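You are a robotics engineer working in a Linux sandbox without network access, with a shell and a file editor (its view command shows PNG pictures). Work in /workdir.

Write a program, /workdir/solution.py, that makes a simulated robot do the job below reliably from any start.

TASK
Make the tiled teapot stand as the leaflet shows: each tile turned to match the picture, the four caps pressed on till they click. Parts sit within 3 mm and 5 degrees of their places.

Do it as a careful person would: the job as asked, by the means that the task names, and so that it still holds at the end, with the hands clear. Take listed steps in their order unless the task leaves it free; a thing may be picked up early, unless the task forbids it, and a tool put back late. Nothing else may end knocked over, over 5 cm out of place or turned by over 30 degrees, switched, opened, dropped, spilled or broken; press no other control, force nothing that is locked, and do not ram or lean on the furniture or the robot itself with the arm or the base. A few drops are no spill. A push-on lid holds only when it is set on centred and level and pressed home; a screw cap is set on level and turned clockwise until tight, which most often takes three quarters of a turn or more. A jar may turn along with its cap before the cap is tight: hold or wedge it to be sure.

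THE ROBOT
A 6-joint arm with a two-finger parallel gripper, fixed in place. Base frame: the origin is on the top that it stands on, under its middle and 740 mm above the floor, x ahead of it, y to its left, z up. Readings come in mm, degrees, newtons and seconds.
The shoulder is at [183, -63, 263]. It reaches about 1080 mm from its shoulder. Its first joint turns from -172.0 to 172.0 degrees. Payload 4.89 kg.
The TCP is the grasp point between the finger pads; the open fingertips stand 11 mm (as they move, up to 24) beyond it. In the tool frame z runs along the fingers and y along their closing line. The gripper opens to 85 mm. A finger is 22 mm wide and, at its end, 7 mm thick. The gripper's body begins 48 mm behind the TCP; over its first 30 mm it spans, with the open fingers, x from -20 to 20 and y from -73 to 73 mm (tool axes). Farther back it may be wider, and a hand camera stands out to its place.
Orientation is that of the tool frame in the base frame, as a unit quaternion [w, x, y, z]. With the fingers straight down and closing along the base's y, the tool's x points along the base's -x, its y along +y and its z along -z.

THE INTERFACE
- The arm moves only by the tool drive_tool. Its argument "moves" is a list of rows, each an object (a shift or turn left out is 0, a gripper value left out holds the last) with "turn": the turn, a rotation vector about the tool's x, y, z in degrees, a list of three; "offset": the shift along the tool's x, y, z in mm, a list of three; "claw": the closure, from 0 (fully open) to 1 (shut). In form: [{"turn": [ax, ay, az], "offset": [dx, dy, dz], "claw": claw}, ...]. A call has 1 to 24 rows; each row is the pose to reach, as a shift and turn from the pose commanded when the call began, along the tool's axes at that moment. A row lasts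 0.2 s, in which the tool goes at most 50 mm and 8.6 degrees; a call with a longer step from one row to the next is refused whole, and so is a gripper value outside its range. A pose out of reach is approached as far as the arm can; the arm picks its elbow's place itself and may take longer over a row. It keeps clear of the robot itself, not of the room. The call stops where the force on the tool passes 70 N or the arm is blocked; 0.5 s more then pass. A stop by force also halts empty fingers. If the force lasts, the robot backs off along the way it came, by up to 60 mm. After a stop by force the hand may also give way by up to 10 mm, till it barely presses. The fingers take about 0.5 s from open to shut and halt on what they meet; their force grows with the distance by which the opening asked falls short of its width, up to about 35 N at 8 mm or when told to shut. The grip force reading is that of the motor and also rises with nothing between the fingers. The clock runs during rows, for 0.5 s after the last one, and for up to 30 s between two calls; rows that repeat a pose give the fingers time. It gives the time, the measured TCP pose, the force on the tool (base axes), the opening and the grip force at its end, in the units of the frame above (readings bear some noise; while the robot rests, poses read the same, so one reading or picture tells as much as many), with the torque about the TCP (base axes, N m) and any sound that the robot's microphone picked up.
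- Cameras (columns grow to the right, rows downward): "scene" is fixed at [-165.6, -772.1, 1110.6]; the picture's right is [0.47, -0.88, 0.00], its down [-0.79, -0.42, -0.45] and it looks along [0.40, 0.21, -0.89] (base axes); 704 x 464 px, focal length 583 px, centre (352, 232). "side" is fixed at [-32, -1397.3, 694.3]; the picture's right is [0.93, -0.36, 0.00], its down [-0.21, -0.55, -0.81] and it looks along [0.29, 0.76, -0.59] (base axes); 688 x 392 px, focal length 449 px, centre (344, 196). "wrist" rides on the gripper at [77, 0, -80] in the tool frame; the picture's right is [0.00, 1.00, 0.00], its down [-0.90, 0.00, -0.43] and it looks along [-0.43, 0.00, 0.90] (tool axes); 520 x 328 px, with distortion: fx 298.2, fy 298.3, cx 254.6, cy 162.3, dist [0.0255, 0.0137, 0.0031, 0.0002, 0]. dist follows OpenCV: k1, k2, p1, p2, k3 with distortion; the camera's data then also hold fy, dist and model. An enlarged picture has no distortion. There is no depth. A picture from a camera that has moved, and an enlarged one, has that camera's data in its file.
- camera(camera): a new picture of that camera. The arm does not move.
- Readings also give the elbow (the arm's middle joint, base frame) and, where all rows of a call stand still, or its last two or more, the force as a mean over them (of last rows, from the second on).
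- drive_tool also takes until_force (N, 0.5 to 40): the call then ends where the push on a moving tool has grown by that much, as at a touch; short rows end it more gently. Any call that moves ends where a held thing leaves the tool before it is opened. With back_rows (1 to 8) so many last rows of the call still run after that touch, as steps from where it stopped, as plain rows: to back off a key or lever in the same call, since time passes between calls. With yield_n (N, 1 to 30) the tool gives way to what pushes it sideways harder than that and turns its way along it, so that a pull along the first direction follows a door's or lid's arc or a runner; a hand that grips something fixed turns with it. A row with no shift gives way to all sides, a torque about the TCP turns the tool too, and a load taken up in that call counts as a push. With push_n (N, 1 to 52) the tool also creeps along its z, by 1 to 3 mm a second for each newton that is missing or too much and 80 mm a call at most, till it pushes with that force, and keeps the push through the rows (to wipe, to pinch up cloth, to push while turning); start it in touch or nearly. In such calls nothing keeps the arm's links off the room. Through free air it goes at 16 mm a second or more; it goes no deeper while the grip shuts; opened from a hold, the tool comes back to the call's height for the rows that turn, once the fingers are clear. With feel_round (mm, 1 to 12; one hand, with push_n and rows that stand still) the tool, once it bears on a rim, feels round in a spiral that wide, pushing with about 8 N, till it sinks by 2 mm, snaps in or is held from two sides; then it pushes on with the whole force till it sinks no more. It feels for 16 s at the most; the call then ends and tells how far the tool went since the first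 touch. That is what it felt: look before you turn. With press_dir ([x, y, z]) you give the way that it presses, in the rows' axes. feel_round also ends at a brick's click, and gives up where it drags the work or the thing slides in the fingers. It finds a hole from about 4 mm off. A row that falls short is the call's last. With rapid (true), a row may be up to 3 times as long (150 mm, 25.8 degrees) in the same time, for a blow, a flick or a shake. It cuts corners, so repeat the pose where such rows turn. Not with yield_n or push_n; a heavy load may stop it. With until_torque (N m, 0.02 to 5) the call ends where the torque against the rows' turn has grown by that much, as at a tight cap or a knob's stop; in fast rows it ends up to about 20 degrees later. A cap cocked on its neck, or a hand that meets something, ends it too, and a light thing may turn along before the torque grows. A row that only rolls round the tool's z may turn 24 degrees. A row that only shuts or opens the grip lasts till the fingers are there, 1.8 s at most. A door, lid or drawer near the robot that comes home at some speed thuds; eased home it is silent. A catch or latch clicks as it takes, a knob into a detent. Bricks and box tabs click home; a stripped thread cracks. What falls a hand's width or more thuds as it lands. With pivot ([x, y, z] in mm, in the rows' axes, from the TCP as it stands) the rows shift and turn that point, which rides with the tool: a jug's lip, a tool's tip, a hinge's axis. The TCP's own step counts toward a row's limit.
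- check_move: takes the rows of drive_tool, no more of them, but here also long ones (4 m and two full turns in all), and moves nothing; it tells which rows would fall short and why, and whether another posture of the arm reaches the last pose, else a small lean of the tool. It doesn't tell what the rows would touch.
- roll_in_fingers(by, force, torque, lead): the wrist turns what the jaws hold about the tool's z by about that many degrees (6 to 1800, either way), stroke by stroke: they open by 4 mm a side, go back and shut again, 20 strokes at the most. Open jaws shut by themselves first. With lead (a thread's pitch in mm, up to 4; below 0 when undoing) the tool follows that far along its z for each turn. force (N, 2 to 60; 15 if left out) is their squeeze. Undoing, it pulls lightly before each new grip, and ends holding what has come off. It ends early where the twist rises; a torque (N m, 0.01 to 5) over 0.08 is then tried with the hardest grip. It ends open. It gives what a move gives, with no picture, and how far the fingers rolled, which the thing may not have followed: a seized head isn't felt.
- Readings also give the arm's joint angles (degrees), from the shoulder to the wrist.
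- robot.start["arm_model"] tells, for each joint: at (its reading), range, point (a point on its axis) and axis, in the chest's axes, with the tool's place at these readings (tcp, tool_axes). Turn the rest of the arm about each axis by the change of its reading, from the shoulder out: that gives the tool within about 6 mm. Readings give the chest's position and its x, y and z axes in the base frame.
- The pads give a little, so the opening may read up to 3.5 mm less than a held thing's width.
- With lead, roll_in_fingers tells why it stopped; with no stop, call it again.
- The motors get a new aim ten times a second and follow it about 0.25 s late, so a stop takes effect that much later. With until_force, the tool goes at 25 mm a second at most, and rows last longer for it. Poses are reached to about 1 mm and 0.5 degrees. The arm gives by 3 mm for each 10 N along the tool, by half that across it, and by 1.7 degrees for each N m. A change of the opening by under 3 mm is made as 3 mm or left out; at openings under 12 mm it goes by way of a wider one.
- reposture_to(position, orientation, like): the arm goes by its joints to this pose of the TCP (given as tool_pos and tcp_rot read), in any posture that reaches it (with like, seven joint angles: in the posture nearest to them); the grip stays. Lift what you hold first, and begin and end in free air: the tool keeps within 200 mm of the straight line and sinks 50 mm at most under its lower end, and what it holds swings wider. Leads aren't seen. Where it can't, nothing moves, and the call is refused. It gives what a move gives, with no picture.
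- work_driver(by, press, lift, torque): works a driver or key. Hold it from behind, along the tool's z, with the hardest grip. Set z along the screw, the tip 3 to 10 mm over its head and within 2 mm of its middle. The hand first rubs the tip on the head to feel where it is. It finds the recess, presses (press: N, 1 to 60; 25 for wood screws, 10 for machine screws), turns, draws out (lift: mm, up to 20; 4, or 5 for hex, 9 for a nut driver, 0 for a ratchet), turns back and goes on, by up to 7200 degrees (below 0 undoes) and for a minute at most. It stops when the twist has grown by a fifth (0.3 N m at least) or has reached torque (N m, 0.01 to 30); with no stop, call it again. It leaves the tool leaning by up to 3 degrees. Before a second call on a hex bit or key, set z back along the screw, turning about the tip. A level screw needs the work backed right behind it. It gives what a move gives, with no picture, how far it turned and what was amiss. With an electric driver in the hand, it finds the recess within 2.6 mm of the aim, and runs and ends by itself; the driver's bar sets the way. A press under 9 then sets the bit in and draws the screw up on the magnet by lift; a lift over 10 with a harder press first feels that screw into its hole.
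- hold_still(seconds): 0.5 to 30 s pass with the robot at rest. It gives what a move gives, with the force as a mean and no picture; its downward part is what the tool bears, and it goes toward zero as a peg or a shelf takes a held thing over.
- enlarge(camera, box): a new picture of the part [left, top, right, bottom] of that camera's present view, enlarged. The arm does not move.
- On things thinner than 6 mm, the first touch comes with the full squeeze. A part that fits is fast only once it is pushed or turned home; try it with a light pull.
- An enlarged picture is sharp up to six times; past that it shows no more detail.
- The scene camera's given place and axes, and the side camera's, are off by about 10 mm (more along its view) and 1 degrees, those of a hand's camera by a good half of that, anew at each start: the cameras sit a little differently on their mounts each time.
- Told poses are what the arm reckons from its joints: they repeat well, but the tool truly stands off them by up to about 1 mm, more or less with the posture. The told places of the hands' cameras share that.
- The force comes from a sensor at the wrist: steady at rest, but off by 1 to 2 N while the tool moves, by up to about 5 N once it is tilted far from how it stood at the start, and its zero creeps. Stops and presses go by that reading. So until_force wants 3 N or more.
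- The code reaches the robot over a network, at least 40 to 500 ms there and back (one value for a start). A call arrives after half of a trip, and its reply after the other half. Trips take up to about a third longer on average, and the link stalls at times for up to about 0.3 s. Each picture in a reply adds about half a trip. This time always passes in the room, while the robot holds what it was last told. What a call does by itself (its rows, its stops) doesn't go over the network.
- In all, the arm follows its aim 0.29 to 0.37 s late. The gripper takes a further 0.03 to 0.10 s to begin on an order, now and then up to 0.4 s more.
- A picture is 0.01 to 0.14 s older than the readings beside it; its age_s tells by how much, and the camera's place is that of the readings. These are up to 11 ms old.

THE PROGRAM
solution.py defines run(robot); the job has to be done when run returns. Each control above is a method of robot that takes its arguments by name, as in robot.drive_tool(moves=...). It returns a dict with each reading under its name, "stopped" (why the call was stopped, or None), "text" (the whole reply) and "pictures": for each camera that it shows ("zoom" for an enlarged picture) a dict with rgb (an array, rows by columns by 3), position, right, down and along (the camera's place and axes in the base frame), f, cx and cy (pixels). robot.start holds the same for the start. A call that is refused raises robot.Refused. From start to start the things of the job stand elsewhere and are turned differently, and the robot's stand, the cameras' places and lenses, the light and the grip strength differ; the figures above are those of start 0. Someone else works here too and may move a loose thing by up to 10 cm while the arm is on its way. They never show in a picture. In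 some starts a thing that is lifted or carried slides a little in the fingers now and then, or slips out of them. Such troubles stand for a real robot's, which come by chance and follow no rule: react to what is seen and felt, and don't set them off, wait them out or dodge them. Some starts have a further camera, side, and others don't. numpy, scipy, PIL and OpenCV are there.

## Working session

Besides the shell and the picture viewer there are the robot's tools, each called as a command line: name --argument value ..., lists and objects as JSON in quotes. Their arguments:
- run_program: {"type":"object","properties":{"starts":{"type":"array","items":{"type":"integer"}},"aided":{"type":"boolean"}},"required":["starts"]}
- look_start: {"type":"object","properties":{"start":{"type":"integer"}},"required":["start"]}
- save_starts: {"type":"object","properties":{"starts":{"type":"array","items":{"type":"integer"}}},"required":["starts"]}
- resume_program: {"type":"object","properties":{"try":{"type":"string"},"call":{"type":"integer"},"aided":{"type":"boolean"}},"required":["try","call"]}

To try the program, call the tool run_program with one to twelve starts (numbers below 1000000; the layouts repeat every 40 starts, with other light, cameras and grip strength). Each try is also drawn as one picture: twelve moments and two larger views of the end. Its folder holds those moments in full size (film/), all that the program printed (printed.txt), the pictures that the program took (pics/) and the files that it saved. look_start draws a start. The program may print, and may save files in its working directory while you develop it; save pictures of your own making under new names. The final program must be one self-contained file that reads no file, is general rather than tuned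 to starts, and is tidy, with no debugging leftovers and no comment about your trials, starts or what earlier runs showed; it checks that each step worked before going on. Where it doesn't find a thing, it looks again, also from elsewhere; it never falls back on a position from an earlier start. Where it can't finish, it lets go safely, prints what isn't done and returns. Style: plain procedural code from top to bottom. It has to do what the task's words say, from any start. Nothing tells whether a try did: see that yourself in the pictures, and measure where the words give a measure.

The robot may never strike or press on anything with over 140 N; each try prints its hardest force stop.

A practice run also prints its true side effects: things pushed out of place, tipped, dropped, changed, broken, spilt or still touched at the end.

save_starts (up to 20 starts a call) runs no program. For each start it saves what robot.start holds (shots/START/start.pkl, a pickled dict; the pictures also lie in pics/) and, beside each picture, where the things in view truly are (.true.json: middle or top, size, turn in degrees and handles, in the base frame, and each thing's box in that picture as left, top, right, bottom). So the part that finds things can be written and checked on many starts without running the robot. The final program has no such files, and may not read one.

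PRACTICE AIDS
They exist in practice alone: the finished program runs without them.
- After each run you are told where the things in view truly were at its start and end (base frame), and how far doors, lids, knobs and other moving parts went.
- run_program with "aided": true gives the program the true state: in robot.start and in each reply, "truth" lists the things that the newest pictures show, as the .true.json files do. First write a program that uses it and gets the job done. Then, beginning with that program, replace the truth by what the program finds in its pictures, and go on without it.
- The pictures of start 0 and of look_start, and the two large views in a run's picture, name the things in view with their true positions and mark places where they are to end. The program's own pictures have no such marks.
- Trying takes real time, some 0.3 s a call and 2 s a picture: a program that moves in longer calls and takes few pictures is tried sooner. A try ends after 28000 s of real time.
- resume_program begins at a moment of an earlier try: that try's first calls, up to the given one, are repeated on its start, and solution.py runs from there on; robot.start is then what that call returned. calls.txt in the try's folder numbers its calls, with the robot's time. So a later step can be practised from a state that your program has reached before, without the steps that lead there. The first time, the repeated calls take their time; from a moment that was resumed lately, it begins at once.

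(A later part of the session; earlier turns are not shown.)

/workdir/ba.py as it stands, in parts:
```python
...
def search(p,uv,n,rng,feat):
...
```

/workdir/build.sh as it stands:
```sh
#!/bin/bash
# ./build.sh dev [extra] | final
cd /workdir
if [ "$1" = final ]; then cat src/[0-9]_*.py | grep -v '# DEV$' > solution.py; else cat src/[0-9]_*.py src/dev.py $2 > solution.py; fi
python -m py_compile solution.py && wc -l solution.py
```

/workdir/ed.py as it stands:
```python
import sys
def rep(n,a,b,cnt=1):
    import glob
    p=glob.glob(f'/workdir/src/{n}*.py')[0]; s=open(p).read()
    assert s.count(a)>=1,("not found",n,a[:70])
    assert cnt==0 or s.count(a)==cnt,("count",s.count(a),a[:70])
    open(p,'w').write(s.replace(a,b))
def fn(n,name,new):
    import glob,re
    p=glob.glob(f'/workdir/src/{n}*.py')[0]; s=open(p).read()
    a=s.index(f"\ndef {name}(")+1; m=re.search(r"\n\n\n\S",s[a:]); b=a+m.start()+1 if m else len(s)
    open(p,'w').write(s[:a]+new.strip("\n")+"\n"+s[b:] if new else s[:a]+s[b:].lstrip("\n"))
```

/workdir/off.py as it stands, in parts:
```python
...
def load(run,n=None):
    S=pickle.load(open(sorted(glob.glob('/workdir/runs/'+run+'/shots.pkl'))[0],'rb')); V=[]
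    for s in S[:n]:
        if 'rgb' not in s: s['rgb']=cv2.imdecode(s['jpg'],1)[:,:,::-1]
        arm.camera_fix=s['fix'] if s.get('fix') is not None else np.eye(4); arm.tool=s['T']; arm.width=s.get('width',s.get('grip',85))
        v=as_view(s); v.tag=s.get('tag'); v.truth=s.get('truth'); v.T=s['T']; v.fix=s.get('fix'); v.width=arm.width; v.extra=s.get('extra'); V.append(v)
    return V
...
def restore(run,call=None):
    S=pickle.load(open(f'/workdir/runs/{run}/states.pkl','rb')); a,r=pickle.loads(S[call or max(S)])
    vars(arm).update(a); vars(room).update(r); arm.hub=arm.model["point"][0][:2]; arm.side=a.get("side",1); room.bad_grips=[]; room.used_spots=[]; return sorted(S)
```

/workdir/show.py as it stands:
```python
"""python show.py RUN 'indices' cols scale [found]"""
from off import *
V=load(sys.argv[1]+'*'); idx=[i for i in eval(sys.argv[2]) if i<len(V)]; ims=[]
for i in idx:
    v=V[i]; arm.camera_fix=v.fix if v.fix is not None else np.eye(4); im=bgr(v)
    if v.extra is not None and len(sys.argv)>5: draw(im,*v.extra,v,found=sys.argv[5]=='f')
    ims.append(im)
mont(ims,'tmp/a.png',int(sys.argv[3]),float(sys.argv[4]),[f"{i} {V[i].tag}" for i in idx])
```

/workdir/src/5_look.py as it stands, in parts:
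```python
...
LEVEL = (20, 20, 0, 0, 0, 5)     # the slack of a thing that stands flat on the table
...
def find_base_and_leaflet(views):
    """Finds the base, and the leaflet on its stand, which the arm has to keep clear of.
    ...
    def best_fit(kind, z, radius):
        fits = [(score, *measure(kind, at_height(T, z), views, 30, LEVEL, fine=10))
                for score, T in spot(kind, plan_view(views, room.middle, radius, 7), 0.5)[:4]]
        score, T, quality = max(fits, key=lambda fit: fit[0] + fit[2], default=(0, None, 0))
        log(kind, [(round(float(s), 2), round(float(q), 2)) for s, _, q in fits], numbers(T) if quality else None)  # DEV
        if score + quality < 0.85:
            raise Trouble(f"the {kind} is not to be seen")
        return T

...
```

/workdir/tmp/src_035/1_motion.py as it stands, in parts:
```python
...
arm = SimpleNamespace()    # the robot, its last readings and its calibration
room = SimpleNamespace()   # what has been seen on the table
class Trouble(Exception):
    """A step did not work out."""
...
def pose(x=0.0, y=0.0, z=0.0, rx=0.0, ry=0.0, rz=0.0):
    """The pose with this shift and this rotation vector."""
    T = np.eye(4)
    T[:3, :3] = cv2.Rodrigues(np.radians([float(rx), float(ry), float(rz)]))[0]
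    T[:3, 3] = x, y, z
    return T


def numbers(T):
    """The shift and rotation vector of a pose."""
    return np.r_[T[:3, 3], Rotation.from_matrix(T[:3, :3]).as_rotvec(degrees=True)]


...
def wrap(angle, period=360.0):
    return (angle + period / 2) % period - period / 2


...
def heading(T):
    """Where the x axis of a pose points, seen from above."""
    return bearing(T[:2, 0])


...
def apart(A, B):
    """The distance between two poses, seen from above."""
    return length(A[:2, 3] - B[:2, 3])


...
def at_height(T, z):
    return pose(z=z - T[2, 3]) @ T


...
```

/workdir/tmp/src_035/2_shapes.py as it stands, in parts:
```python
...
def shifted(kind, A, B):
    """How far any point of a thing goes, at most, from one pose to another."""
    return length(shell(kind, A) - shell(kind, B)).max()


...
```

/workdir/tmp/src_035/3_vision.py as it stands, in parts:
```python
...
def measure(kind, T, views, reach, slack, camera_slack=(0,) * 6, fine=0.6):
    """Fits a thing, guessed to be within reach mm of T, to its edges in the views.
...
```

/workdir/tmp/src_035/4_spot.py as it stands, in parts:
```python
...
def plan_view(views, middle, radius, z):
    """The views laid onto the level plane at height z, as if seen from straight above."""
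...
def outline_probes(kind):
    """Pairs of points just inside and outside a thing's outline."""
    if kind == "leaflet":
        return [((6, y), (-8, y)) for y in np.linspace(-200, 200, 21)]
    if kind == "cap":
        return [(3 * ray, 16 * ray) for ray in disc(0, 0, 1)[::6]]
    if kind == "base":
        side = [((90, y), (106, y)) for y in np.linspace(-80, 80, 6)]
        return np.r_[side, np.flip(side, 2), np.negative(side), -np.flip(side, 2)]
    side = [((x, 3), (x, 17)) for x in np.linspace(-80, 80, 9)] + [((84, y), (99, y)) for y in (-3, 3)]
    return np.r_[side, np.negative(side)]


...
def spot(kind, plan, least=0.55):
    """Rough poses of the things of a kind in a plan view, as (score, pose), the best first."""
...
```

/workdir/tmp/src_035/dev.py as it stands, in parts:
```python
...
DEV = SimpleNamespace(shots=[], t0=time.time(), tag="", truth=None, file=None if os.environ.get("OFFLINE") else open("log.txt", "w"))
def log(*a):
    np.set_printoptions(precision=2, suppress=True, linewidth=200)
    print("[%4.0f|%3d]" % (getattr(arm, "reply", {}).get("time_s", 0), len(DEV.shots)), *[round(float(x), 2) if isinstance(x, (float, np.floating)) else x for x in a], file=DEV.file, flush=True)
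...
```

```bash
cd /workdir && python - <<'E'
from ed import *
rep(4,"return [((6, y), (-8, y)) for y in np.linspace(-200, 200, 21)]","return [((12, y), (-12, y)) for y in np.linspace(-200, 200, 21)]")
rep(5,"""plan_view(views, room.middle, radius, 7), 0.5)[:4]]
        score, T, quality = max(fits, key=lambda fit: fit[0] + fit[2], default=(0, None, 0))""","""plan_view(views, room.middle, radius, 7), 0.4)[:5]]
        score, T, quality = max(fits, key=lambda fit: (fit[2] > 0.21, fit[0] + fit[2]), default=(0, None, 0))""")
rep(5,"if score + quality < 0.85:","if quality <= 0.21 or score + quality < 0.8:")
E
cat > t13.py <<'E'
from off import *
import off
for run in sys.argv[1:]:
    run=os.path.basename(run)
    try:
        V=load(run,14); n=int(re.search(r'\| *(\d+)\] base \[',open(f'runs/{run}/log.txt').read()).group(1)); V=V[:n]
        calls=restore(run); restore(run,calls[0]); L=room.leaflet; B=room.base; arm.camera_fix=np.eye(4)
    except Exception as e: print(run,'skip',e); continue
    out=[]
    for kind,z,r,G in (('base',0,450,B),('leaflet',6,500,L)):
        for s,T in spot(kind,plan_view(V,room.middle,r,7),0.4)[:5]:
            T,q=measure(kind,at_height(T,z),V,30,LEVEL,fine=10); out.append('%s%.2f/%.2f'%('+' if (shifted(kind,T,G) if kind=='leaflet' else apart(T,G))<25 else '-',s,q))
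        out.append('||')
    print(run,*out,flush=True)
E
ls runs | tail -50 | tr '\n' ' '; timeout 560 python t13.py runs/035_* runs/033_*
```

```text
027_start14 027_start18 027_start19 027_start6 027_start7 028_start11 028_start15 028_start16 028_start17 028_start2 028_start47 028_start52 028_start54 028_start8 028_start9 029_start54 030_start54 031_start54 032_start41 032_start43 032_start45 032_start50 033_start11 033_start41 033_start45 033_start50 033_start52 033_start54 033_start83 033_start86 033_start93 033_start98 034_start52 035_start80 035_start81 035_start82 035_start84 035_start85 035_start87 035_start88 035_start89 035_start90 035_start91 035_start92 035_start94 036_start87 037_start91 038_start91 039_start91 040_start91 035_start80 +0.70/0.25 || +0.82/0.36 -0.76/0.14 -0.53/0.14 -0.45/0.10 -0.44/0.12 ||
035_start81 +0.85/0.35 || +0.88/0.44 -0.52/0.10 -0.46/0.10 ||
035_start82 +0.95/0.57 || +0.93/0.63 -0.74/0.16 -0.48/0.16 -0.47/0.22 -0.41/0.21 ||
035_start84 +0.90/0.37 -0.48/0.18 -0.43/0.19 -0.42/0.17 || +0.83/0.48 -0.49/0.11 -0.40/0.21 ||
035_start85 +0.88/0.39 -0.45/0.15 -0.45/0.14 || +0.89/0.47 -0.67/0.15 -0.46/0.15 -0.43/0.06 -0.42/0.16 ||
035_start87 +0.99/0.69 -0.48/0.17 -0.47/0.11 -0.43/0.15 || +0.82/0.63 -0.53/0.07 -0.47/0.04 -0.46/0.06 -0.43/0.18 ||
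035_start88 +0.96/0.43 || +0.91/0.48 -0.54/0.17 -0.52/0.07 -0.51/0.18 -0.42/0.13 ||
035_start89 +0.93/0.45 || +0.97/0.47 -0.62/0.21 -0.58/0.14 -0.50/0.09 -0.45/0.11 ||
035_start90 +0.95/0.50 -0.43/0.26 || +0.81/0.52 -0.60/0.13 -0.46/0.09 -0.45/0.19 ||
035_start91 +0.87/0.59 -0.46/0.12 -0.42/0.22 -0.42/0.20 || +0.90/0.49 -0.61/0.19 -0.54/0.14 ||
035_start92 +0.83/0.33 -0.52/0.21 || +0.54/0.40 -0.52/0.08 -0.41/0.16 ||
035_start94 +0.97/0.62 -0.50/0.15 -0.40/0.22 || +0.79/0.62 -0.52/0.12 -0.42/0.09 ||
033_start11 +0.98/0.51 -0.51/0.20 -0.48/0.21 -0.41/0.16 || +0.79/0.58 -0.57/0.09 -0.49/0.08 ||
033_start41 +0.96/0.46 -0.49/0.14 || +0.71/0.61 -0.55/0.11 -0.42/0.09 ||
033_start45 +0.95/0.50 -0.41/0.12 || +0.89/0.44 -0.59/0.08 -0.50/0.19 -0.46/0.08 -0.43/0.18 ||
033_start50 +0.94/0.33 || +0.86/0.40 -0.59/0.15 -0.55/0.16 -0.42/0.10 -0.42/0.06 ||
033_start52 +0.98/0.51 -0.49/0.32 -0.42/0.11 -0.41/0.17 || +0.83/0.56 -0.66/0.15 -0.53/0.20 -0.43/0.14 ||
033_start54 +0.99/0.55 -0.43/0.11 || +0.82/0.53 -0.61/0.08 -0.56/0.08 -0.48/0.11 ||
033_start83 +0.98/0.57 || +0.79/0.42 -0.63/0.11 -0.46/0.11 -0.43/0.17 ||
033_start86 +0.93/0.54 || +0.90/0.32 -0.46/0.18 -0.46/0.16 -0.44/0.16 -0.42/0.09 ||
033_start93 +0.97/0.35 -0.41/0.25 -0.40/0.10 || -0.71/0.08 +0.69/0.37 -0.54/0.11 ||
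033_start98 +0.93/0.59 -0.44/0.14 -0.43/0.37 || +0.96/0.61 -0.60/0.13 -0.56/0.19 -0.45/0.23 -0.41/0.11 ||
```

```bash
cd /workdir && python - <<'E'
from ed import *
fn(5,'find_base_and_leaflet','''def find_base_and_leaflet(views):
    """Finds the base, and the leaflet on its stand, which the arm has to keep clear of.

    The base's x axis is made to point away from one who reads the leaflet.
    """
    def best_fit(kind, z, radius, least):
        fits = []
        for score, rough in spot(kind, plan_view(views, room.middle, radius, 7), 0.4)[:5]:
            T, quality = measure(kind, at_height(rough, z), views, 30, LEVEL, fine=10)
            fits.append((score * (quality + 0.1), T))
        merit, T = max(fits, key=lambda fit: fit[0], default=(0, None))
        log(kind, [round(float(s), 2) for s, _ in fits], numbers(T) if merit else None)  # DEV
        if merit < least:
            raise Trouble(f"the {kind} is not to be seen")
        return T

    base = best_fit("base", 0, 450, 0.16)
    room.middle = base[:3, 3]
    if room.leaflet is None:
        room.leaflet = best_fit("leaflet", 6, 500, 0.22)
    away = heading(room.leaflet if room.base is None else room.base)
    room.base = pose(*room.middle, rz=away + wrap(heading(base) - away, 90))
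''')
E
./build.sh dev
```

```text
1845 solution.py
```

run_program --starts '[91,92,95,96,97,99,123,126,133,138]' --aided true

```text
start 91: the program ran to its end; ended at 2021 s after 1251 calls; force stops 0; side effects: none; picture: runs/041_start91/film.png
truly, at the start (base frame, mm): slate base middle [406.0, 56.0, 18.0], turned -46.0 degrees; flower tile middle [316.0, 185.0, 15.0], turned -90.0 degrees; border tile middle [66.0, 245.0, 16.0], turned 43.0 degrees; corner tile middle [289.0, 360.0, 13.0], turned 123.0 degrees; border tile middle [98.0, 347.0, 14.0], turned 157.0 degrees; corner tile middle [127.0, 184.0, 16.0], turned 47.0 degrees; border tile middle [374.0, 240.0, 14.0], turned -151.0 degrees; corner tile middle [302.0, 277.0, 16.0], turned -38.0 degrees; border tile middle [174.0, 428.0, 13.0], turned 19.0 degrees; corner tile middle [233.0, 116.0, 16.0], turned -136.0 degrees; frame rail middle [566.0, -198.0, 16.0], turned -45.0 degrees; frame rail middle [603.0, -161.0, 16.0], turned -45.0 degrees; frame rail middle [643.0, -121.0, 16.0], turned -45.0 degrees; frame rail middle [680.0, -84.0, 16.0], turned -45.0 degrees; corner cap middle [366.0, -244.0, 6.0], turned 70.0 degrees; corner cap middle [408.0, -347.0, 6.0], turned 164.0 degrees
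truly, at the end (base frame, mm): 
A step failed: the arm did not get there: stopped in row 5: the held thing left the tool; the commanded pose is now the measured one.
A step failed: the arm did not get there: stopped in row 11: the held thing left the tool; the commanded pose is now the measured one.
A step failed: the arm did not get there: stopped in row 5: the held thing left the tool; the commanded pose is now the measured one.
The stand is finished.

start 92: the program ran to its end; ended at 3393 s after 2622 calls; force stops 0; side effects: none; picture: runs/041_start92/film.png
truly, at the start (base frame, mm): slate base middle [316.0, -491.0, 18.0], turned -102.0 degrees; flower tile middle [310.0, -296.0, 16.0], turned -87.0 degrees; border tile middle [220.0, -124.0, 16.0], turned -2.0 degrees; corner tile middle [423.0, -203.0, 16.0], turned 129.0 degrees; border tile middle [310.0, -124.0, 16.0], turned -86.0 degrees; corner tile middle [225.0, -198.0, 16.0], turned 90.0 degrees; border tile middle [400.0, -296.0, 16.0], turned 177.0 degrees; corner tile middle [310.0, -210.0, 16.0], turned 88.0 degrees; border tile middle [405.0, -90.0, 16.0], turned -167.0 degrees; corner tile middle [220.0, -296.0, 16.0], turned -178.0 degrees; frame rail middle [263.0, -771.0, 16.0], turned -90.0 degrees; frame rail middle [315.0, -772.0, 16.0], turned -90.0 degrees; frame rail middle [372.0, -772.0, 16.0], turned -90.0 degrees; frame rail middle [424.0, -772.0, 16.0], turned -90.0 degrees; corner cap middle [46.0, -665.0, 6.0], turned -89.0 degrees; corner cap middle [175.0, -825.0, 15.0], turned -146.0 degrees
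truly, at the end (base frame, mm): slate base middle [316.0, -491.0, 18.0], turned -102.0 degrees; flower tile middle [316.0, -491.0, 21.0], turned -102.0 degrees; border tile middle [289.0, -197.0, 29.0], turned 161.0 degrees; corner tile middle [423.0, -203.0, 16.0], turned 129.0 degrees; border tile middle [325.0, -444.0, 21.0], turned 168.0 degrees; corner tile middle [225.0, -198.0, 16.0], turned 90.0 degrees; border tile middle [305.0, -538.0, 21.0], turned -12.0 degrees; corner tile middle [311.0, -210.0, 16.0], turned 87.0 degrees; border tile middle [363.0, -501.0, 21.0], turned 78.0 degrees; corner tile middle [220.0, -296.0, 16.0], turned -178.0 degrees; frame rail middle [298.0, -571.0, 21.0], turned 168.0 degrees; frame rail middle [333.0, -411.0, 21.0], turned 168.0 degrees; frame rail middle [372.0, -772.0, 16.0], turned -90.0 degrees; frame rail middle [424.0, -772.0, 16.0], turned -90.0 degrees; corner cap middle [46.0, -665.0, 6.0], turned -89.0 degrees; corner cap middle [175.0, -825.0, 15.0], turned -146.0 degrees
A step failed: the rail is no longer where it was seen.
A step failed: the arm stopped on its way: stopped in row 6: the held thing left the tool; the commanded pose is now the measured one.
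A step failed: no border tile is to be found.
A step failed: no border tile is to be found.
A step failed: no border tile is to be found.
A step failed: no border tile is to be found.
A step failed: no border tile is to be found.
A step failed: no border tile is to be found.
Not done: border tile, corner tile, corner tile, corner tile, corner tile, rail, rail, cap, cap, cap, cap

start 95: the program ran to its end; ended at 2063 s after 1327 calls; force stops 0; side effects: none; picture: runs/041_start95/film.png
truly, at the start (base frame, mm): slate base middle [531.0, -271.0, 18.0], turned -57.0 degrees; flower tile middle [379.0, 103.0, 16.0], turned 45.0 degrees; border tile middle [208.0, -38.0, 16.0], turned 43.0 degrees; corner tile middle [431.0, 55.0, 16.0], turned -50.0 degrees; border tile middle [427.0, -140.0, 13.0], turned -67.0 degrees; corner tile middle [269.0, -99.0, 16.0], turned 47.0 degrees; border tile middle [503.0, -61.0, 14.0], turned -162.0 degrees; corner tile middle [332.0, -35.0, 16.0], turned 133.0 degrees; border tile middle [304.0, 135.0, 13.0], turned -141.0 degrees; corner tile middle [328.0, -227.0, 15.0], turned -142.0 degrees; frame rail middle [813.0, -564.0, 16.0], turned 138.0 degrees; frame rail middle [744.0, -444.0, 16.0], turned -45.0 degrees; frame rail middle [784.0, -403.0, 16.0], turned -45.0 degrees; frame rail middle [821.0, -367.0, 16.0], turned -45.0 degrees; corner cap middle [576.0, -448.0, 15.0], turned -7.0 degrees; corner cap middle [672.0, -603.0, 6.0], turned 35.0 degrees
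truly, at the end (base frame, mm): slate base middle [531.0, -271.0, 18.0], turned -57.0 degrees; flower tile middle [530.0, -271.0, 21.0], turned 33.0 degrees; border tile middle [490.0, -298.0, 21.0], turned -57.0 degrees; corner tile middle [544.0, -205.0, 21.0], turned -147.0 degrees; border tile middle [504.0, -231.0, 21.0], turned -147.0 degrees; corner tile middle [597.0, -286.0, 21.0], turned 123.0 degrees; border tile middle [571.0, -245.0, 21.0], turned 123.0 degrees; corner tile middle [463.0, -257.0, 21.0], turned -57.0 degrees; border tile middle [557.0, -312.0, 21.0], turned 33.0 degrees; corner tile middle [517.0, -338.0, 21.0], turned 33.0 degrees; frame rail middle [486.0, -202.0, 21.0], turned -147.0 degrees; frame rail middle [576.0, -340.0, 21.0], turned 33.0 degrees; frame rail middle [462.0, -316.0, 21.0], turned -57.0 degrees; frame rail middle [600.0, -226.0, 21.0], turned -57.0 degrees; corner cap middle [507.0, -385.0, 35.0], turned -60.0 degrees; corner cap middle [644.0, -295.0, 35.0], turned -83.0 degrees
A step failed: the arm did not get there: out of reach.
A step failed: the arm stopped on its way: stopped in row 6: the held thing left the tool; the commanded pose is now the measured one.
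A step failed: the fingers met something on their way round the border tile.
A step failed: the arm did not get there: stopped in row 6: the held thing left the tool; the commanded pose is now the measured one.
A step failed: the arm stopped on its way: stopped in row 1: the held thing left the tool; the commanded pose is now the measured one.
A step failed: the cap is no longer where it was seen.
The stand is finished.

start 96: the program ran to its end; ended at 1414 s after 845 calls; force stops 0; side effects: none; picture: runs/041_start96/film.png
truly, at the start (base frame, mm): slate base middle [330.0, -537.0, 18.0], turned -86.0 degrees; flower tile middle [346.0, -330.0, 16.0], turned -75.0 degrees; border tile middle [220.0, -174.0, 16.0], turned -2.0 degrees; corner tile middle [375.0, -242.0, 16.0], turned -95.0 degrees; border tile middle [309.0, -135.0, 16.0], turned 87.0 degrees; corner tile middle [220.0, -260.0, 16.0], turned 2.0 degrees; border tile middle [420.0, -384.0, 16.0], turned -157.0 degrees; corner tile middle [310.0, -260.0, 16.0], turned 88.0 degrees; border tile middle [433.0, -178.0, 16.0], turned 94.0 degrees; corner tile middle [220.0, -346.0, 16.0], turned -178.0 degrees; frame rail middle [263.0, -837.0, 16.0], turned -91.0 degrees; frame rail middle [315.0, -838.0, 16.0], turned -91.0 degrees; frame rail middle [372.0, -839.0, 16.0], turned -91.0 degrees; frame rail middle [424.0, -840.0, 16.0], turned -91.0 degrees; corner cap middle [124.0, -767.0, 6.0], turned -161.0 degrees; corner cap middle [228.0, -837.0, 15.0], turned -68.0 degrees
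truly, at the end (base frame, mm): slate base middle [330.0, -537.0, 18.0], turned -86.0 degrees; flower tile middle [330.0, -537.0, 21.0], turned -86.0 degrees; border tile middle [334.0, -585.0, 21.0], turned 4.0 degrees; corner tile middle [382.0, -582.0, 21.0], turned 94.0 degrees; border tile middle [327.0, -489.0, 21.0], turned -176.0 degrees; corner tile middle [279.0, -493.0, 21.0], turned -86.0 degrees; border tile middle [378.0, -534.0, 21.0], turned 94.0 degrees; corner tile middle [375.0, -485.0, 21.0], turned -176.0 degrees; border tile middle [282.0, -541.0, 21.0], turned -86.0 degrees; corner tile middle [286.0, -589.0, 21.0], turned 4.0 degrees; frame rail middle [324.0, -455.0, 21.0], turned -176.0 degrees; frame rail middle [336.0, -619.0, 21.0], turned 4.0 degrees; frame rail middle [412.0, -531.0, 21.0], turned -86.0 degrees; frame rail middle [248.0, -543.0, 21.0], turned -86.0 degrees; corner cap middle [242.0, -461.0, 35.0], turned 53.0 degrees; corner cap middle [255.0, -625.0, 35.0], turned 147.0 degrees
The stand is finished.

start 97: the program ran to its end; ended at 1773 s after 1232 calls; force stops 1, the hardest at 74 N; side effects: none; picture: runs/041_start97/film.png
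truly, at the start (base frame, mm): slate base middle [329.0, 74.0, 18.0], turned -50.0 degrees; flower tile middle [181.0, 257.0, 16.0], turned -42.0 degrees; border tile middle [-4.0, 315.0, 16.0], turned 43.0 degrees; corner tile middle [184.0, 382.0, 16.0], turned -47.0 degrees; border tile middle [24.0, 402.0, 16.0], turned -132.0 degrees; corner tile middle [56.0, 255.0, 16.0], turned 47.0 degrees; border tile middle [246.0, 297.0, 16.0], turned 41.0 degrees; corner tile middle [64.0, 347.0, 16.0], turned -142.0 degrees; border tile middle [98.0, 489.0, 14.0], turned 146.0 degrees; corner tile middle [120.0, 218.0, 16.0], turned -167.0 degrees; frame rail middle [505.0, -121.0, 16.0], turned -44.0 degrees; frame rail middle [541.0, -84.0, 16.0], turned -44.0 degrees; frame rail middle [580.0, -42.0, 16.0], turned -44.0 degrees; frame rail middle [616.0, -5.0, 16.0], turned -44.0 degrees; corner cap middle [373.0, -84.0, 15.0], turned -42.0 degrees; corner cap middle [522.0, -253.0, 15.0], turned -159.0 degrees
truly, at the end (base frame, mm): slate base middle [329.0, 74.0, 18.0], turned -50.0 degrees; flower tile middle [329.0, 74.0, 21.0], turned -50.0 degrees; border tile middle [360.0, 37.0, 21.0], turned 40.0 degrees; corner tile middle [323.0, 5.0, 21.0], turned 40.0 degrees; border tile middle [298.0, 111.0, 21.0], turned -140.0 degrees; corner tile middle [261.0, 81.0, 21.0], turned -50.0 degrees; border tile middle [366.0, 105.0, 21.0], turned 130.0 degrees; corner tile middle [335.0, 142.0, 21.0], turned -140.0 degrees; border tile middle [292.0, 43.0, 21.0], turned -50.0 degrees; corner tile middle [397.0, 68.0, 21.0], turned 130.0 degrees; frame rail middle [381.0, 11.0, 21.0], turned -140.0 degrees; frame rail middle [276.0, 137.0, 21.0], turned 40.0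 degrees; frame rail middle [391.0, 127.0, 21.0], turned -50.0 degrees; frame rail middle [266.0, 21.0, 21.0], turned 130.0 degrees; corner cap middle [444.0, 64.0, 35.0], turned -152.0 degrees; corner cap middle [319.0, -42.0, 35.0], turned 134.0 degrees
A step failed: the arm was in its own way.
A step failed: the arm was in its own way.
The stand is finished.

start 99: the program ran to its end; ended at 1066 s after 783 calls; force stops 0; side effects: none; picture: runs/041_start99/film.png
truly, at the start (base frame, mm): slate base middle [342.0, -571.0, 18.0], turned -103.0 degrees; flower tile middle [310.0, -346.0, 16.0], turned -87.0 degrees; border tile middle [220.0, -174.0, 16.0], turned -2.0 degrees; corner tile middle [456.0, -248.0, 14.0], turned -99.0 degrees; border tile middle [313.0, -161.0, 16.0], turned 96.0 degrees; corner tile middle [220.0, -260.0, 16.0], turned 2.0 degrees; border tile middle [403.0, -362.0, 16.0], turned -80.0 degrees; corner tile middle [349.0, -267.0, 16.0], turned 148.0 degrees; border tile middle [417.0, -138.0, 16.0], turned -102.0 degrees; corner tile middle [220.0, -346.0, 16.0], turned -178.0 degrees; frame rail middle [277.0, -878.0, 16.0], turned -89.0 degrees; frame rail middle [312.0, -840.0, 16.0], turned -90.0 degrees; frame rail middle [369.0, -840.0, 16.0], turned -90.0 degrees; frame rail middle [421.0, -840.0, 16.0], turned -90.0 degrees; corner cap middle [115.0, -778.0, 6.0], turned -98.0 degrees; corner cap middle [178.0, -966.0, 15.0], turned -89.0 degrees
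truly, at the end (base frame, mm): 
The stand is finished.

start 123: the program ran to its end; ended at 1332 s after 1013 calls; force stops 0; side effects: none; picture: runs/041_start123/film.png
truly, at the start (base frame, mm): slate base middle [296.0, -555.0, 18.0], turned 77.0 degrees; flower tile middle [239.0, -767.0, 16.0], turned -127.0 degrees; border tile middle [380.0, -920.0, 16.0], turned -178.0 degrees; corner tile middle [169.0, -837.0, 16.0], turned 178.0 degrees; border tile middle [307.0, -947.0, 16.0], turned -100.0 degrees; corner tile middle [374.0, -834.0, 16.0], turned -174.0 degrees; border tile middle [165.0, -761.0, 16.0], turned -76.0 degrees; corner tile middle [284.0, -841.0, 16.0], turned -88.0 degrees; border tile middle [156.0, -912.0, 16.0], turned -41.0 degrees; corner tile middle [367.0, -748.0, 16.0], turned 6.0 degrees; frame rail middle [336.0, -238.0, 16.0], turned 90.0 degrees; frame rail middle [284.0, -238.0, 16.0], turned 90.0 degrees; frame rail middle [227.0, -238.0, 16.0], turned 90.0 degrees; frame rail middle [175.0, -238.0, 16.0], turned 90.0 degrees; corner cap middle [416.0, -343.0, 15.0], turned 52.0 degrees; corner cap middle [502.0, -282.0, 6.0], turned 136.0 degrees
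truly, at the end (base frame, mm): slate base middle [297.0, -554.0, 18.0], turned 77.0 degrees; flower tile middle [297.0, -554.0, 21.0], turned -103.0 degrees; border tile middle [250.0, -544.0, 21.0], turned -103.0 degrees; corner tile middle [355.0, -518.0, 21.0], turned 167.0 degrees; border tile middle [344.0, -565.0, 21.0], turned 77.0 degrees; corner tile middle [262.0, -495.0, 21.0], turned -103.0 degrees; border tile middle [286.0, -602.0, 21.0], turned -13.0 degrees; corner tile middle [333.0, -612.0, 21.0], turned 76.0 degrees; border tile middle [308.0, -507.0, 21.0], turned 167.0 degrees; corner tile middle [239.0, -591.0, 21.0], turned -13.0 degrees; frame rail middle [316.0, -474.0, 21.0], turned -13.0 degrees; frame rail middle [278.0, -635.0, 21.0], turned 167.0 degrees; frame rail middle [377.0, -573.0, 21.0], turned 77.0 degrees; frame rail middle [217.0, -535.0, 21.0], turned 77.0 degrees; corner cap middle [236.0, -455.0, 35.0], turned -36.0 degrees; corner cap middle [358.0, -653.0, 35.0], turned 48.0 degrees
A step failed: the base is not to be seen.
A step failed: the arm did not get there: stopped in row 3: the held thing left the tool; the commanded pose is now the measured one.
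A step failed: the rail did not come up cleanly.
A step failed: the arm stopped on its way: stopped in row 15: the held thing left the tool; the commanded pose is now the measured one.
A step failed: the rail did not come up cleanly.
A step failed: the arm stopped on its way: stopped in row 7: the held thing left the tool; the commanded pose is now the measured one.
The stand is finished.

start 126: the program ran to its end; ended at 1454 s after 835 calls; force stops 0; side effects: none; picture: runs/041_start126/film.png
truly, at the start (base frame, mm): slate base middle [291.0, -573.0, 18.0], turned -90.0 degrees; flower tile middle [265.0, -398.0, 14.0], turned 54.0 degrees; border tile middle [170.0, -174.0, 16.0], turned -2.0 degrees; corner tile middle [350.0, -260.0, 16.0], turned -92.0 degrees; border tile middle [315.0, -185.0, 16.0], turned -174.0 degrees; corner tile middle [170.0, -260.0, 16.0], turned 2.0 degrees; border tile middle [364.0, -325.0, 16.0], turned -93.0 degrees; corner tile middle [265.0, -314.0, 16.0], turned 54.0 degrees; border tile middle [406.0, -179.0, 14.0], turned 126.0 degrees; corner tile middle [170.0, -346.0, 16.0], turned -178.0 degrees; frame rail middle [213.0, -854.0, 16.0], turned -89.0 degrees; frame rail middle [265.0, -853.0, 16.0], turned -89.0 degrees; frame rail middle [322.0, -852.0, 16.0], turned -89.0 degrees; frame rail middle [374.0, -852.0, 16.0], turned -89.0 degrees; corner cap middle [79.0, -748.0, 6.0], turned 149.0 degrees; corner cap middle [27.0, -810.0, 6.0], turned 101.0 degrees
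truly, at the end (base frame, mm): 
The stand is finished.

start 133: the program ran to its end; ended at 1394 s after 799 calls; force stops 0; side effects: none; picture: runs/041_start133/film.png
truly, at the start (base frame, mm): slate base middle [285.0, -522.0, 18.0], turned -95.0 degrees; flower tile middle [316.0, -327.0, 16.0], turned 78.0 degrees; border tile middle [220.0, -174.0, 16.0], turned -2.0 degrees; corner tile middle [377.0, -175.0, 16.0], turned 92.0 degrees; border tile middle [303.0, -226.0, 16.0], turned -1.0 degrees; corner tile middle [220.0, -260.0, 16.0], turned 2.0 degrees; border tile middle [454.0, -388.0, 14.0], turned -81.0 degrees; corner tile middle [408.0, -274.0, 16.0], turned -178.0 degrees; border tile middle [456.0, -169.0, 14.0], turned 37.0 degrees; corner tile middle [220.0, -346.0, 16.0], turned -178.0 degrees; frame rail middle [260.0, -840.0, 16.0], turned -90.0 degrees; frame rail middle [312.0, -840.0, 16.0], turned -90.0 degrees; frame rail middle [369.0, -840.0, 16.0], turned -90.0 degrees; frame rail middle [421.0, -840.0, 16.0], turned -90.0 degrees; corner cap middle [91.0, -740.0, 6.0], turned -134.0 degrees; corner cap middle [216.0, -959.0, 15.0], turned -64.0 degrees
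truly, at the end (base frame, mm): 
The stand is finished.

start 138: the program ran to its end; ended at 1250 s after 857 calls; force stops 0; side effects: none; picture: runs/041_start138/film.png
truly, at the start (base frame, mm): slate base middle [345.0, -550.0, 18.0], turned -92.0 degrees; flower tile middle [347.0, -372.0, 16.0], turned 15.0 degrees; border tile middle [222.0, -188.0, 16.0], turned 0.0 degrees; corner tile middle [457.0, -256.0, 15.0], turned 179.0 degrees; border tile middle [309.0, -136.0, 14.0], turned -102.0 degrees; corner tile middle [224.0, -274.0, 16.0], turned 4.0 degrees; border tile middle [438.0, -342.0, 16.0], turned -56.0 degrees; corner tile middle [361.0, -293.0, 16.0], turned -3.0 degrees; border tile middle [382.0, -145.0, 16.0], turned 88.0 degrees; corner tile middle [227.0, -360.0, 16.0], turned -176.0 degrees; frame rail middle [286.0, -850.0, 16.0], turned -91.0 degrees; frame rail middle [334.0, -869.0, 16.0], turned -93.0 degrees; frame rail middle [395.0, -851.0, 16.0], turned -91.0 degrees; frame rail middle [447.0, -852.0, 16.0], turned -91.0 degrees; corner cap middle [253.0, -765.0, 15.0], turned 90.0 degrees; corner cap middle [117.0, -807.0, 6.0], turned 179.0 degrees
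truly, at the end (base frame, mm): 
The stand is finished.
```

```bash
cd /workdir; grep -n "TROUBLE" runs/041_start92/log.txt | head -5; head -5 runs/041_start123/log.txt | cut -c1-200; grep -h "\] base \[\|\] leaflet \[" runs/041_*/log.txt | cut -c1-70; cat lg
```

```text
11:[ 148| 28] TROUBLE the rail is no longer where it was seen
64:[ 338| 57] TROUBLE the arm stopped on its way: stopped in row 6: the held thing left the tool; the commanded pose is now the measured one
273:[1032|271] TROUBLE no border tile is to be found
400:[1513|420] TROUBLE no border tile is to be found
528:[1976|562] TROUBLE no border tile is to be found
[  30|  8] base [] None
[  30|  8] TROUBLE the base is not to be seen
[  71| 11] check: [ -23.5  -191.02  330.  ] (row 22: the arm would meet the robot's body; short by 4.0 mm and 1.0 degrees; no clear po
[  71| 11] check: [ -23.5  -191.02  330.  ] (row 23: the arm would meet the robot's body; short by 4.0 mm and 0.0 degrees; no clear po
[ 104| 16] base [0.82, 0.12] [ 295.39 -554.17    0.      0.      0.     76.51]
[  30|  8] base [] None
[ 104| 16] base [0.82, 0.12] [ 295.39 -554.17    0.      0.      0.   
[ 104| 16] leaflet [0.65, 0.13, 0.15, 0.11] [  79.54 -541.23    6.    
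[  63| 12] base [0.43, 0.1, 0.13, 0.13] [ 288.83 -577.48    0.      0.
[  63| 12] leaflet [0.41, 0.14, 0.11, 0.08, 0.08] [ 446.66 -597.77    
[  67| 14] base [0.65, 0.1, 0.12] [ 283.44 -521.58    0.      0.      
[  67| 14] leaflet [0.61, 0.2, 0.15, 0.1, 0.08] [ 506.14 -510.43    6.
[  68| 13] base [0.69] [ 342.54 -552.1     0.      0.      0.     87.4
[  68| 13] leaflet [0.63, 0.14] [ 508.01 -595.81    6.      0.      0.
[  75| 12] base [0.6, 0.13, 0.13] [404.89  55.51   0.     0.     0.   
[  75| 12] leaflet [0.53, 0.18, 0.13] [593.3  131.69   6.     0.     0
[  57| 12] base [0.36, 0.16] [ 318.39 -492.54    0.      0.      0.   
[  57| 12] leaflet [0.27, 0.1] [ 497.57 -479.67    6.      0.      0. 
[  59| 14] base [0.33] [ 531.81 -261.66    0.      0.      0.     32.4
[  59| 14] leaflet [0.35, 0.14, 0.09] [610.36 -63.12   6.     0.     0
[  58| 12] base [0.35, 0.15] [ 329.41 -534.08    0.      0.      0.   
[  58| 12] leaflet [0.5, 0.11, 0.14, 0.07] [ 503.6  -604.39    6.     
[ 179| 16] base [0.56, 0.19, 0.18] [332.29  74.17   0.     0.     0.  
[ 179| 16] leaflet [0.53, 0.11, 0.1, 0.09, 0.11] [481.34 227.41   6.  
[  55| 12] base [0.56, 0.19] [ 342.42 -571.02    0.      0.      0.   
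[  55| 12] leaflet [0.62, 0.15, 0.1, 0.14] [ 507.8  -620.53    6.     
#!/bin/bash
# lg RUN t0 t1 [width]
grep -v -e 'check:' -e '  lies' -e anchor -e '!! stops so far' runs/$1/log.txt | awk -F'[][|]' -v a=$2 -v b=$3 '$2+0>=a && $2+0<=b' | sed 's/  */ /g' | uniq | cut -c1-${4:-170}
```

View /workdir/runs/041_start92/film.png

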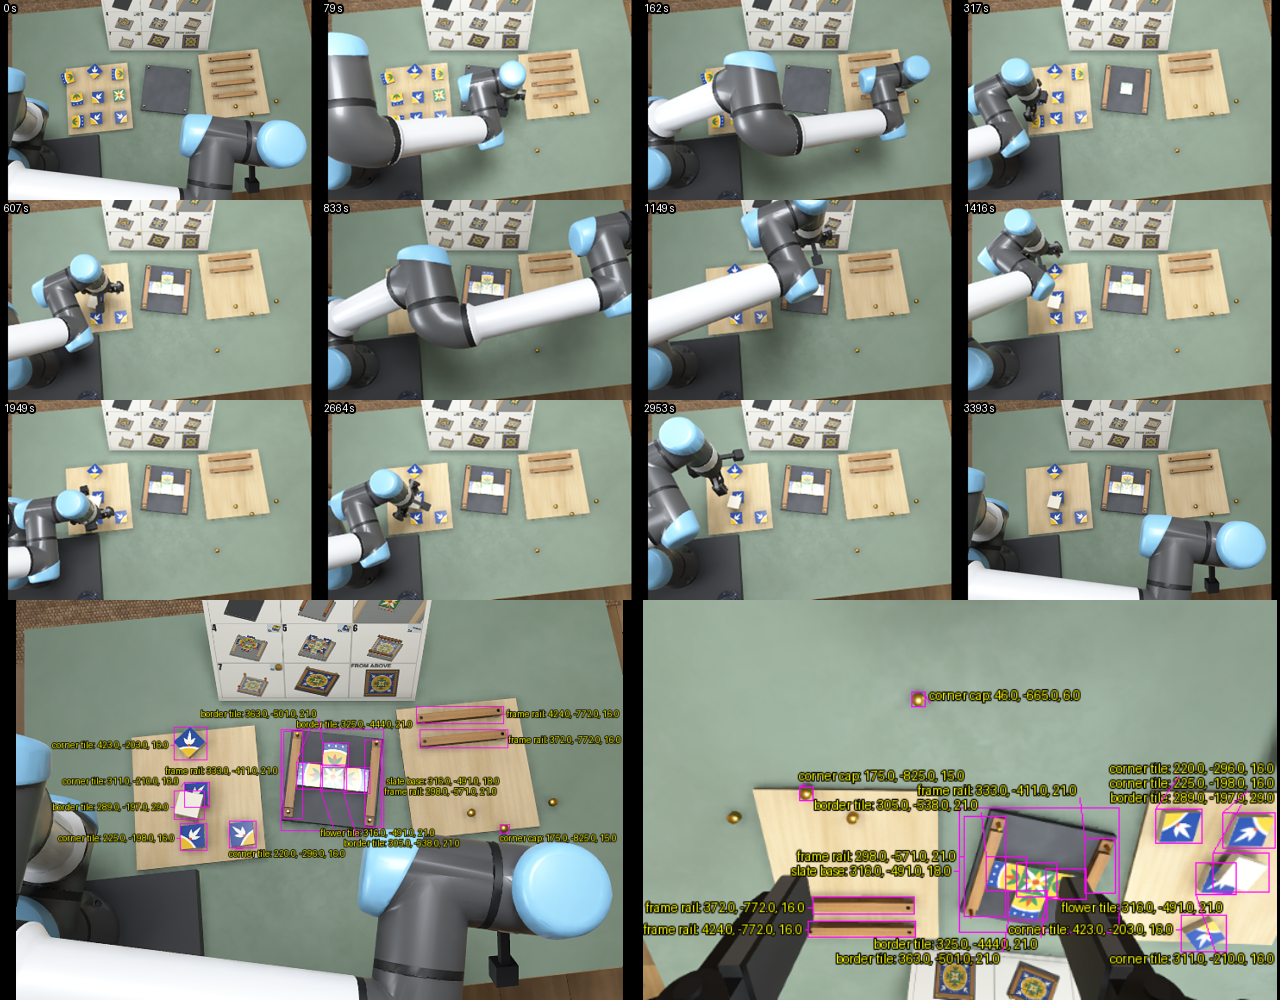

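```bash
cd /workdir && ./lg 041_start92 315 380 190 | sed 's/| truth.*//' | head -40; grep -h "left the tool" runs/0{27,28,32,33,35,41}_*/printed.txt | wc -l; python show.py 041_start92 '[55,56,57,58,59,60]' 3 0.8 f
```

```text
[ 317| 54] examine border tile [ 218.67 -124.03 20. ] 0.93 [(0.93, 0), (0.71, 108), (0.66, 83), (0.66, 63), (0.66, 142)]
[ 321| 56] -> [ 219.62 -123.88 16.01] yaw -91.97 tilt 0.0 q 1.0 
[ 321| 56] plan cost 298.85 yaw 178.03 lean 30.0 stance [ 0. 30. 0.] False room 38.07
[ 327| 57] pregrasp [-0.11 0.16 -0.06 -0.01 -0.01 -0.06] 0.89
[ 332| 57] gripped 48.0 of 47.44 force [-1.9 0.7 1.2] [-0.77 -0.42 -0.86 0.1 0.02 -0.17]
[ 338| 57] !! stopped in row 6: the held thing left the tool; the commanded pose is now the measured one
[ 338| 57] TROUBLE the arm stopped on its way: stopped in row 6: the held thing left the tool; the commanded pose is now the measured one
[ 340| 57] ===== border tile [ 0. 48.] call 217
[ 343| 58] examine border tile [ 269.16 -267.5 10. ] 3.0 [(0.93, 152), (0.67, 127), (0.65, 102), (0.64, 76), (0.64, 96)]
[ 346| 60] -> [ 309.71 -123.82 15.5 ] yaw -175.97 tilt 0.0 q 1.0 
[ 346| 60] plan cost 278.0 yaw -175.97 lean 10.0 stance [ 0. 10. 0.] False room 61.72
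[ 350| 61] pregrasp [-0.21 0.14 0.11 -0.02 0.02 -0.02] 1.0
[ 355| 61] gripped 48.0 of 47.44 force [-1.7 0.8 4.3] [ 0.31 -0.2 -0.38 -0.01 -0.02 0. ]
[ 367| 63] free spot [ 104.39 -606.54 0. ] 0.14 -0.26 0.13
[ 373| 63] set down 3.4 [ 103.92 -606.9 9.92] 0.18
[ 378| 64] examine border tile [ 103.92 -606.9 8. ] 1.5 [(0.74, 2)]
46bash:  7052 Killed                     python show.py 041_start92 '[55,56,57,58,59,60]' 3 0.8 f
```

View /workdir/tmp/a.png

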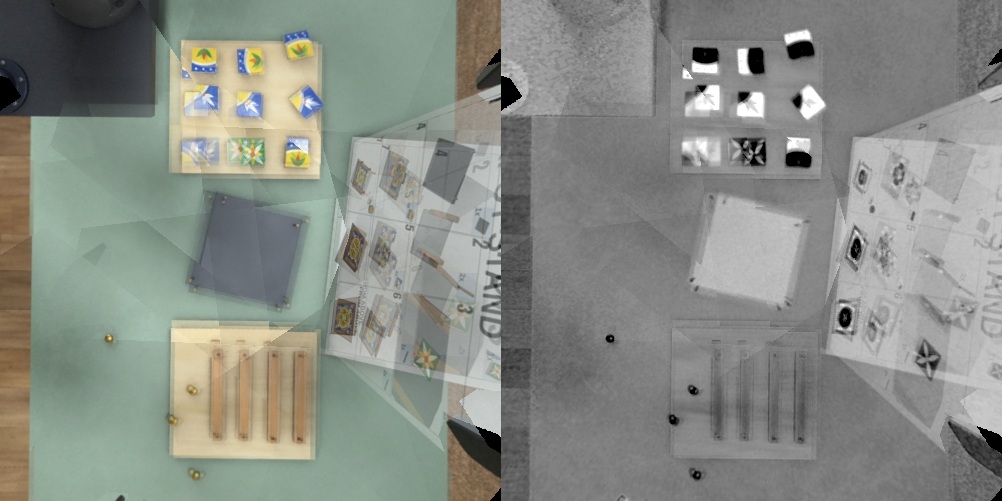

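```bash
cd /workdir && cat show.py; python - <<'E'
s=open('off.py').read()
s=s.replace("for s in S[:n]:","for s in (S[:n] if not isinstance(n,list) else [S[i] for i in n]):")
open('off.py','w').write(s)
E
grep -n "=====" runs/041_start92/log.txt | head -14; ./lg 041_start92 560 1035 150 | grep examine | sed 's/| truth.*//' | head -60
```

```text
"""python show.py RUN 'indices' cols scale [found]"""
from off import *
V=load(sys.argv[1]+'*'); idx=[i for i in eval(sys.argv[2]) if i<len(V)]; ims=[]
for i in idx:
    v=V[i]; arm.camera_fix=v.fix if v.fix is not None else np.eye(4); im=bgr(v)
    if v.extra is not None and len(sys.argv)>5: draw(im,*v.extra,v,found=sys.argv[5]=='f')
    ims.append(im)
mont(ims,'tmp/a.png',int(sys.argv[3]),float(sys.argv[4]),[f"{i} {V[i].tag}" for i in idx])
5:[ 105| 24] ===== rail [  0. -82.] call 75
12:[ 148| 28] ===== rail [  0. -82.] call 86
28:[ 216| 37] ===== rail [ 0. 82.] call 127
44:[ 277| 46] ===== flower tile [0. 0.] call 169
56:[ 313| 53] ===== border tile [ 0. 48.] call 199
65:[ 340| 57] ===== border tile [ 0. 48.] call 217
86:[ 414| 70] ===== border tile [ -0. -48.] call 273
98:[ 454| 77] ===== border tile [48.  0.] call 302
110:[ 494| 84] ===== border tile [-48.   0.] call 332
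274:[1032|271] ===== border tile [-48.   0.] call 792
401:[1513|420] ===== border tile [-48.   0.] call 1169
529:[1976|562] ===== border tile [-48.   0.] call 1531
662:[2470|711] ===== border tile [-48.   0.] call 1912
796:[2912|843] ===== border tile [-48.   0.] call 2256
[ 563|115] examine border tile [ 274.67 -124.03 20. ] 0.68 [(0.8, 78)]
[ 576|118] examine border tile [ 274.67 -124.03 20. ] 0.68 [(0.8, 81), (0.67, 110), (0.66, 89), (0.65, 176), (0.61, 126)]
[ 582|121] examine border tile [ 402.67 -202.03 20. ] 0.68 [(0.8, 132), (0.72, 115), (0.68, 62), (0.66, 47), (0.65, 2)]
[ 588|124] examine border tile [ 208.67 -184.03 20. ] 0.67 [(0.79, 73), (0.68, 80), (0.68, 48), (0.65, 126), (0.65, 3)]
[ 596|127] examine border tile [ 208.67 -184.03 20. ] 0.67 [(0.8, 83), (0.72, 202), (0.69, 50), (0.66, 136), (0.65, 82)]
[ 604|130] examine border tile [ 208.67 -184.03 20. ] 0.67 [(0.8, 90), (0.65, 122), (0.64, 82)]
[ 610|133] examine border tile [ 227.84 -204.85 20. ] 0.66 [(0.8, 68), (0.7, 26), (0.65, 118), (0.64, 61), (0.62, 109)]
[ 616|136] examine border tile [ 342.67 -208.03 20. ] 0.66 [(0.8, 56), (0.69, 102), (0.69, 108), (0.68, 63)]
[ 704|152] examine border tile [ 285.7 -184.73 20. ] 0.8 [(0.8, 15), (0.73, 143), (0.67, 106), (0.65, 80), (0.64, 78)]
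[ 712|155] examine border tile [ 285.7 -184.73 20. ] 0.8 [(0.8, 22), (0.8, 168), (0.71, 79), (0.69, 162), (0.66, 76)]
[ 720|158] examine border tile [ 285.7 -184.73 20. ] 0.8 [(0.8, 22), (0.8, 65), (0.61, 64)]
[ 726|161] examine border tile [ 214.78 -262.79 20. ] 0.71 [(0.8, 109), (0.67, 35), (0.66, 51), (0.66, 140), (0.65, 2)]
[ 732|164] examine border tile [ 221.15 -230.06 20. ] 0.71 [(0.8, 82), (0.65, 34), (0.65, 125), (0.63, 80), (0.62, 4)]
[ 739|167] examine border tile [ 306.32 -527.1 20. ] 0.7 [(0.75, 224), (0.56, 122), (0.54, 46)]
[ 746|170] examine border tile [ 447.15 -180.06 20. ] 0.69 [(0.67, 50), (0.66, 2), (0.65, 120)]
[ 751|173] examine border tile [ 441.15 -228.06 20. ] 0.68 [(0.77, 81), (0.67, 50), (0.66, 106), (0.61, 2)]
[ 757|176] examine border tile [ 403.15 -202.06 20. ] 0.68 [(0.75, 105), (0.68, 49), (0.68, 49), (0.67, 0), (0.65, 104)]
[ 764|179] examine border tile [ 209.15 -184.06 20. ] 0.68 [(0.8, 90), (0.64, 82), (0.6, 125)]
[ 771|182] examine border tile [ 209.15 -184.06 20. ] 0.68 [(0.8, 89), (0.69, 48), (0.66, 2)]
[ 784|185] examine border tile [ 209.15 -184.06 20. ] 0.68 [(0.8, 75), (0.69, 80), (0.68, 48), (0.65, 126), (0.65, 121)]
[ 790|188] examine border tile [ 206.78 -310.79 20. ] 0.67 [(0.69, 83), (0.68, 49), (0.65, 0), (0.62, 46)]
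[ 795|191] examine border tile [ 251.15 -296.06 20. ] 0.65 [(0.8, 109), (0.7, 73), (0.59, 144), (0.65, 50), (0.63, 120)]
[ 802|194] examine border tile [ 334.78 -314.79 20. ] 0.65 [(0.71, 131), (0.6, 98), (0.69, 86), (0.66, 141), (0.65, 130)]
[ 808|197] examine border tile [ 343.15 -208.06 20. ] 0.64 [(0.8, 106), (0.7, 124), (0.67, 136), (0.66, 61), (0.62, 130)]
[ 815|200] examine border tile [ 342.78 -496.79 20. ] 0.64 [(0.57, 93), (0.55, 88)]
[ 821|203] examine border tile [ 309.15 -242.06 20. ] 0.62 [(0.7, 97), (0.59, 172), (0.68, 87), (0.67, 81), (0.66, 117)]
[ 908|218] examine border tile [ 286.23 -186.39 20. ] 0.8 [(0.74, 174), (0.73, 16), (0.67, 79), (0.67, 106), (0.64, 116)]
[ 918|221] examine border tile [ 286.23 -186.39 20. ] 0.8 [(0.8, 20), (0.72, 146), (0.71, 79), (0.66, 76), (0.65, 63)]
[ 926|224] examine border tile [ 286.23 -186.39 20. ] 0.8 [(0.8, 14), (0.68, 74), (0.66, 62), (0.61, 63)]
[ 932|227] examine border tile [ 216.2 -263.34 20. ] 0.71 [(0.8, 108), (0.66, 51), (0.66, 35), (0.65, 141), (0.63, 3)]
[ 938|230] examine border tile [ 221.58 -230.42 20. ] 0.71 [(0.8, 82), (0.65, 34), (0.65, 126), (0.63, 80)]
[ 944|233] examine border tile [ 445.58 -178.42 20. ] 0.69 [(0.72, 124), (0.67, 52), (0.64, 2)]
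[ 950|236] examine border tile [ 440.97 -228.79 20. ] 0.68 [(0.73, 81), (0.68, 50), (0.64, 94), (0.6, 2)]
[ 956|239] examine border tile [ 206.2 -311.34 20. ] 0.68 [(0.8, 153), (0.65, 48), (0.61, 84), (0.6, 130)]
[ 962|242] examine border tile [ 306.23 -532.39 20. ] 0.68 [(0.54, 127), (0.53, 42)]
[ 969|245] examine border tile [ 420.97 -318.79 20. ] 0.68 [(0.63, 119), (0.6, 142), (0.6, 90)]
[ 975|248] examine border tile [ 209.58 -182.42 20. ] 0.67 [(0.8, 88), (0.64, 82), (0.6, 21)]
[ 983|251] examine border tile [ 209.58 -182.42 20. ] 0.67 [(0.8, 87), (0.68, 50), (0.67, 2)]
[ 998|254] examine border tile [ 209.58 -182.42 20. ] 0.67 [(0.8, 73), (0.69, 49), (0.67, 82), (0.66, 128), (0.65, 2)]
[1005|257] examine border tile [ 403.58 -202.42 20. ] 0.67 [(0.8, 130), (0.69, 62), (0.69, 104), (0.68, 2), (0.65, 47)]
[1011|260] examine border tile [ 252.2 -297.34 20. ] 0.66 [(0.8, 117), (0.68, 51), (0.64, 48), (0.62, 79)]
[1018|263] examine border tile [ 341.58 -208.42 20. ] 0.65 [(0.79, 104), (0.69, 124), (0.68, 136), (0.66, 63), (0.6, 0)]
[1024|266] examine border tile [ 376.97 -312.79 20. ] 0.65 [(0.61, 112), (0.67, 129), (0.66, 104), (0.65, 117), (0.51, 125)]
[1029|269] examine border tile [ 309.58 -242.42 20. ] 0.64 [(0.69, 96), (0.66, 117), (0.63, 106), (0.63, 48), (0.62, 91)]
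```

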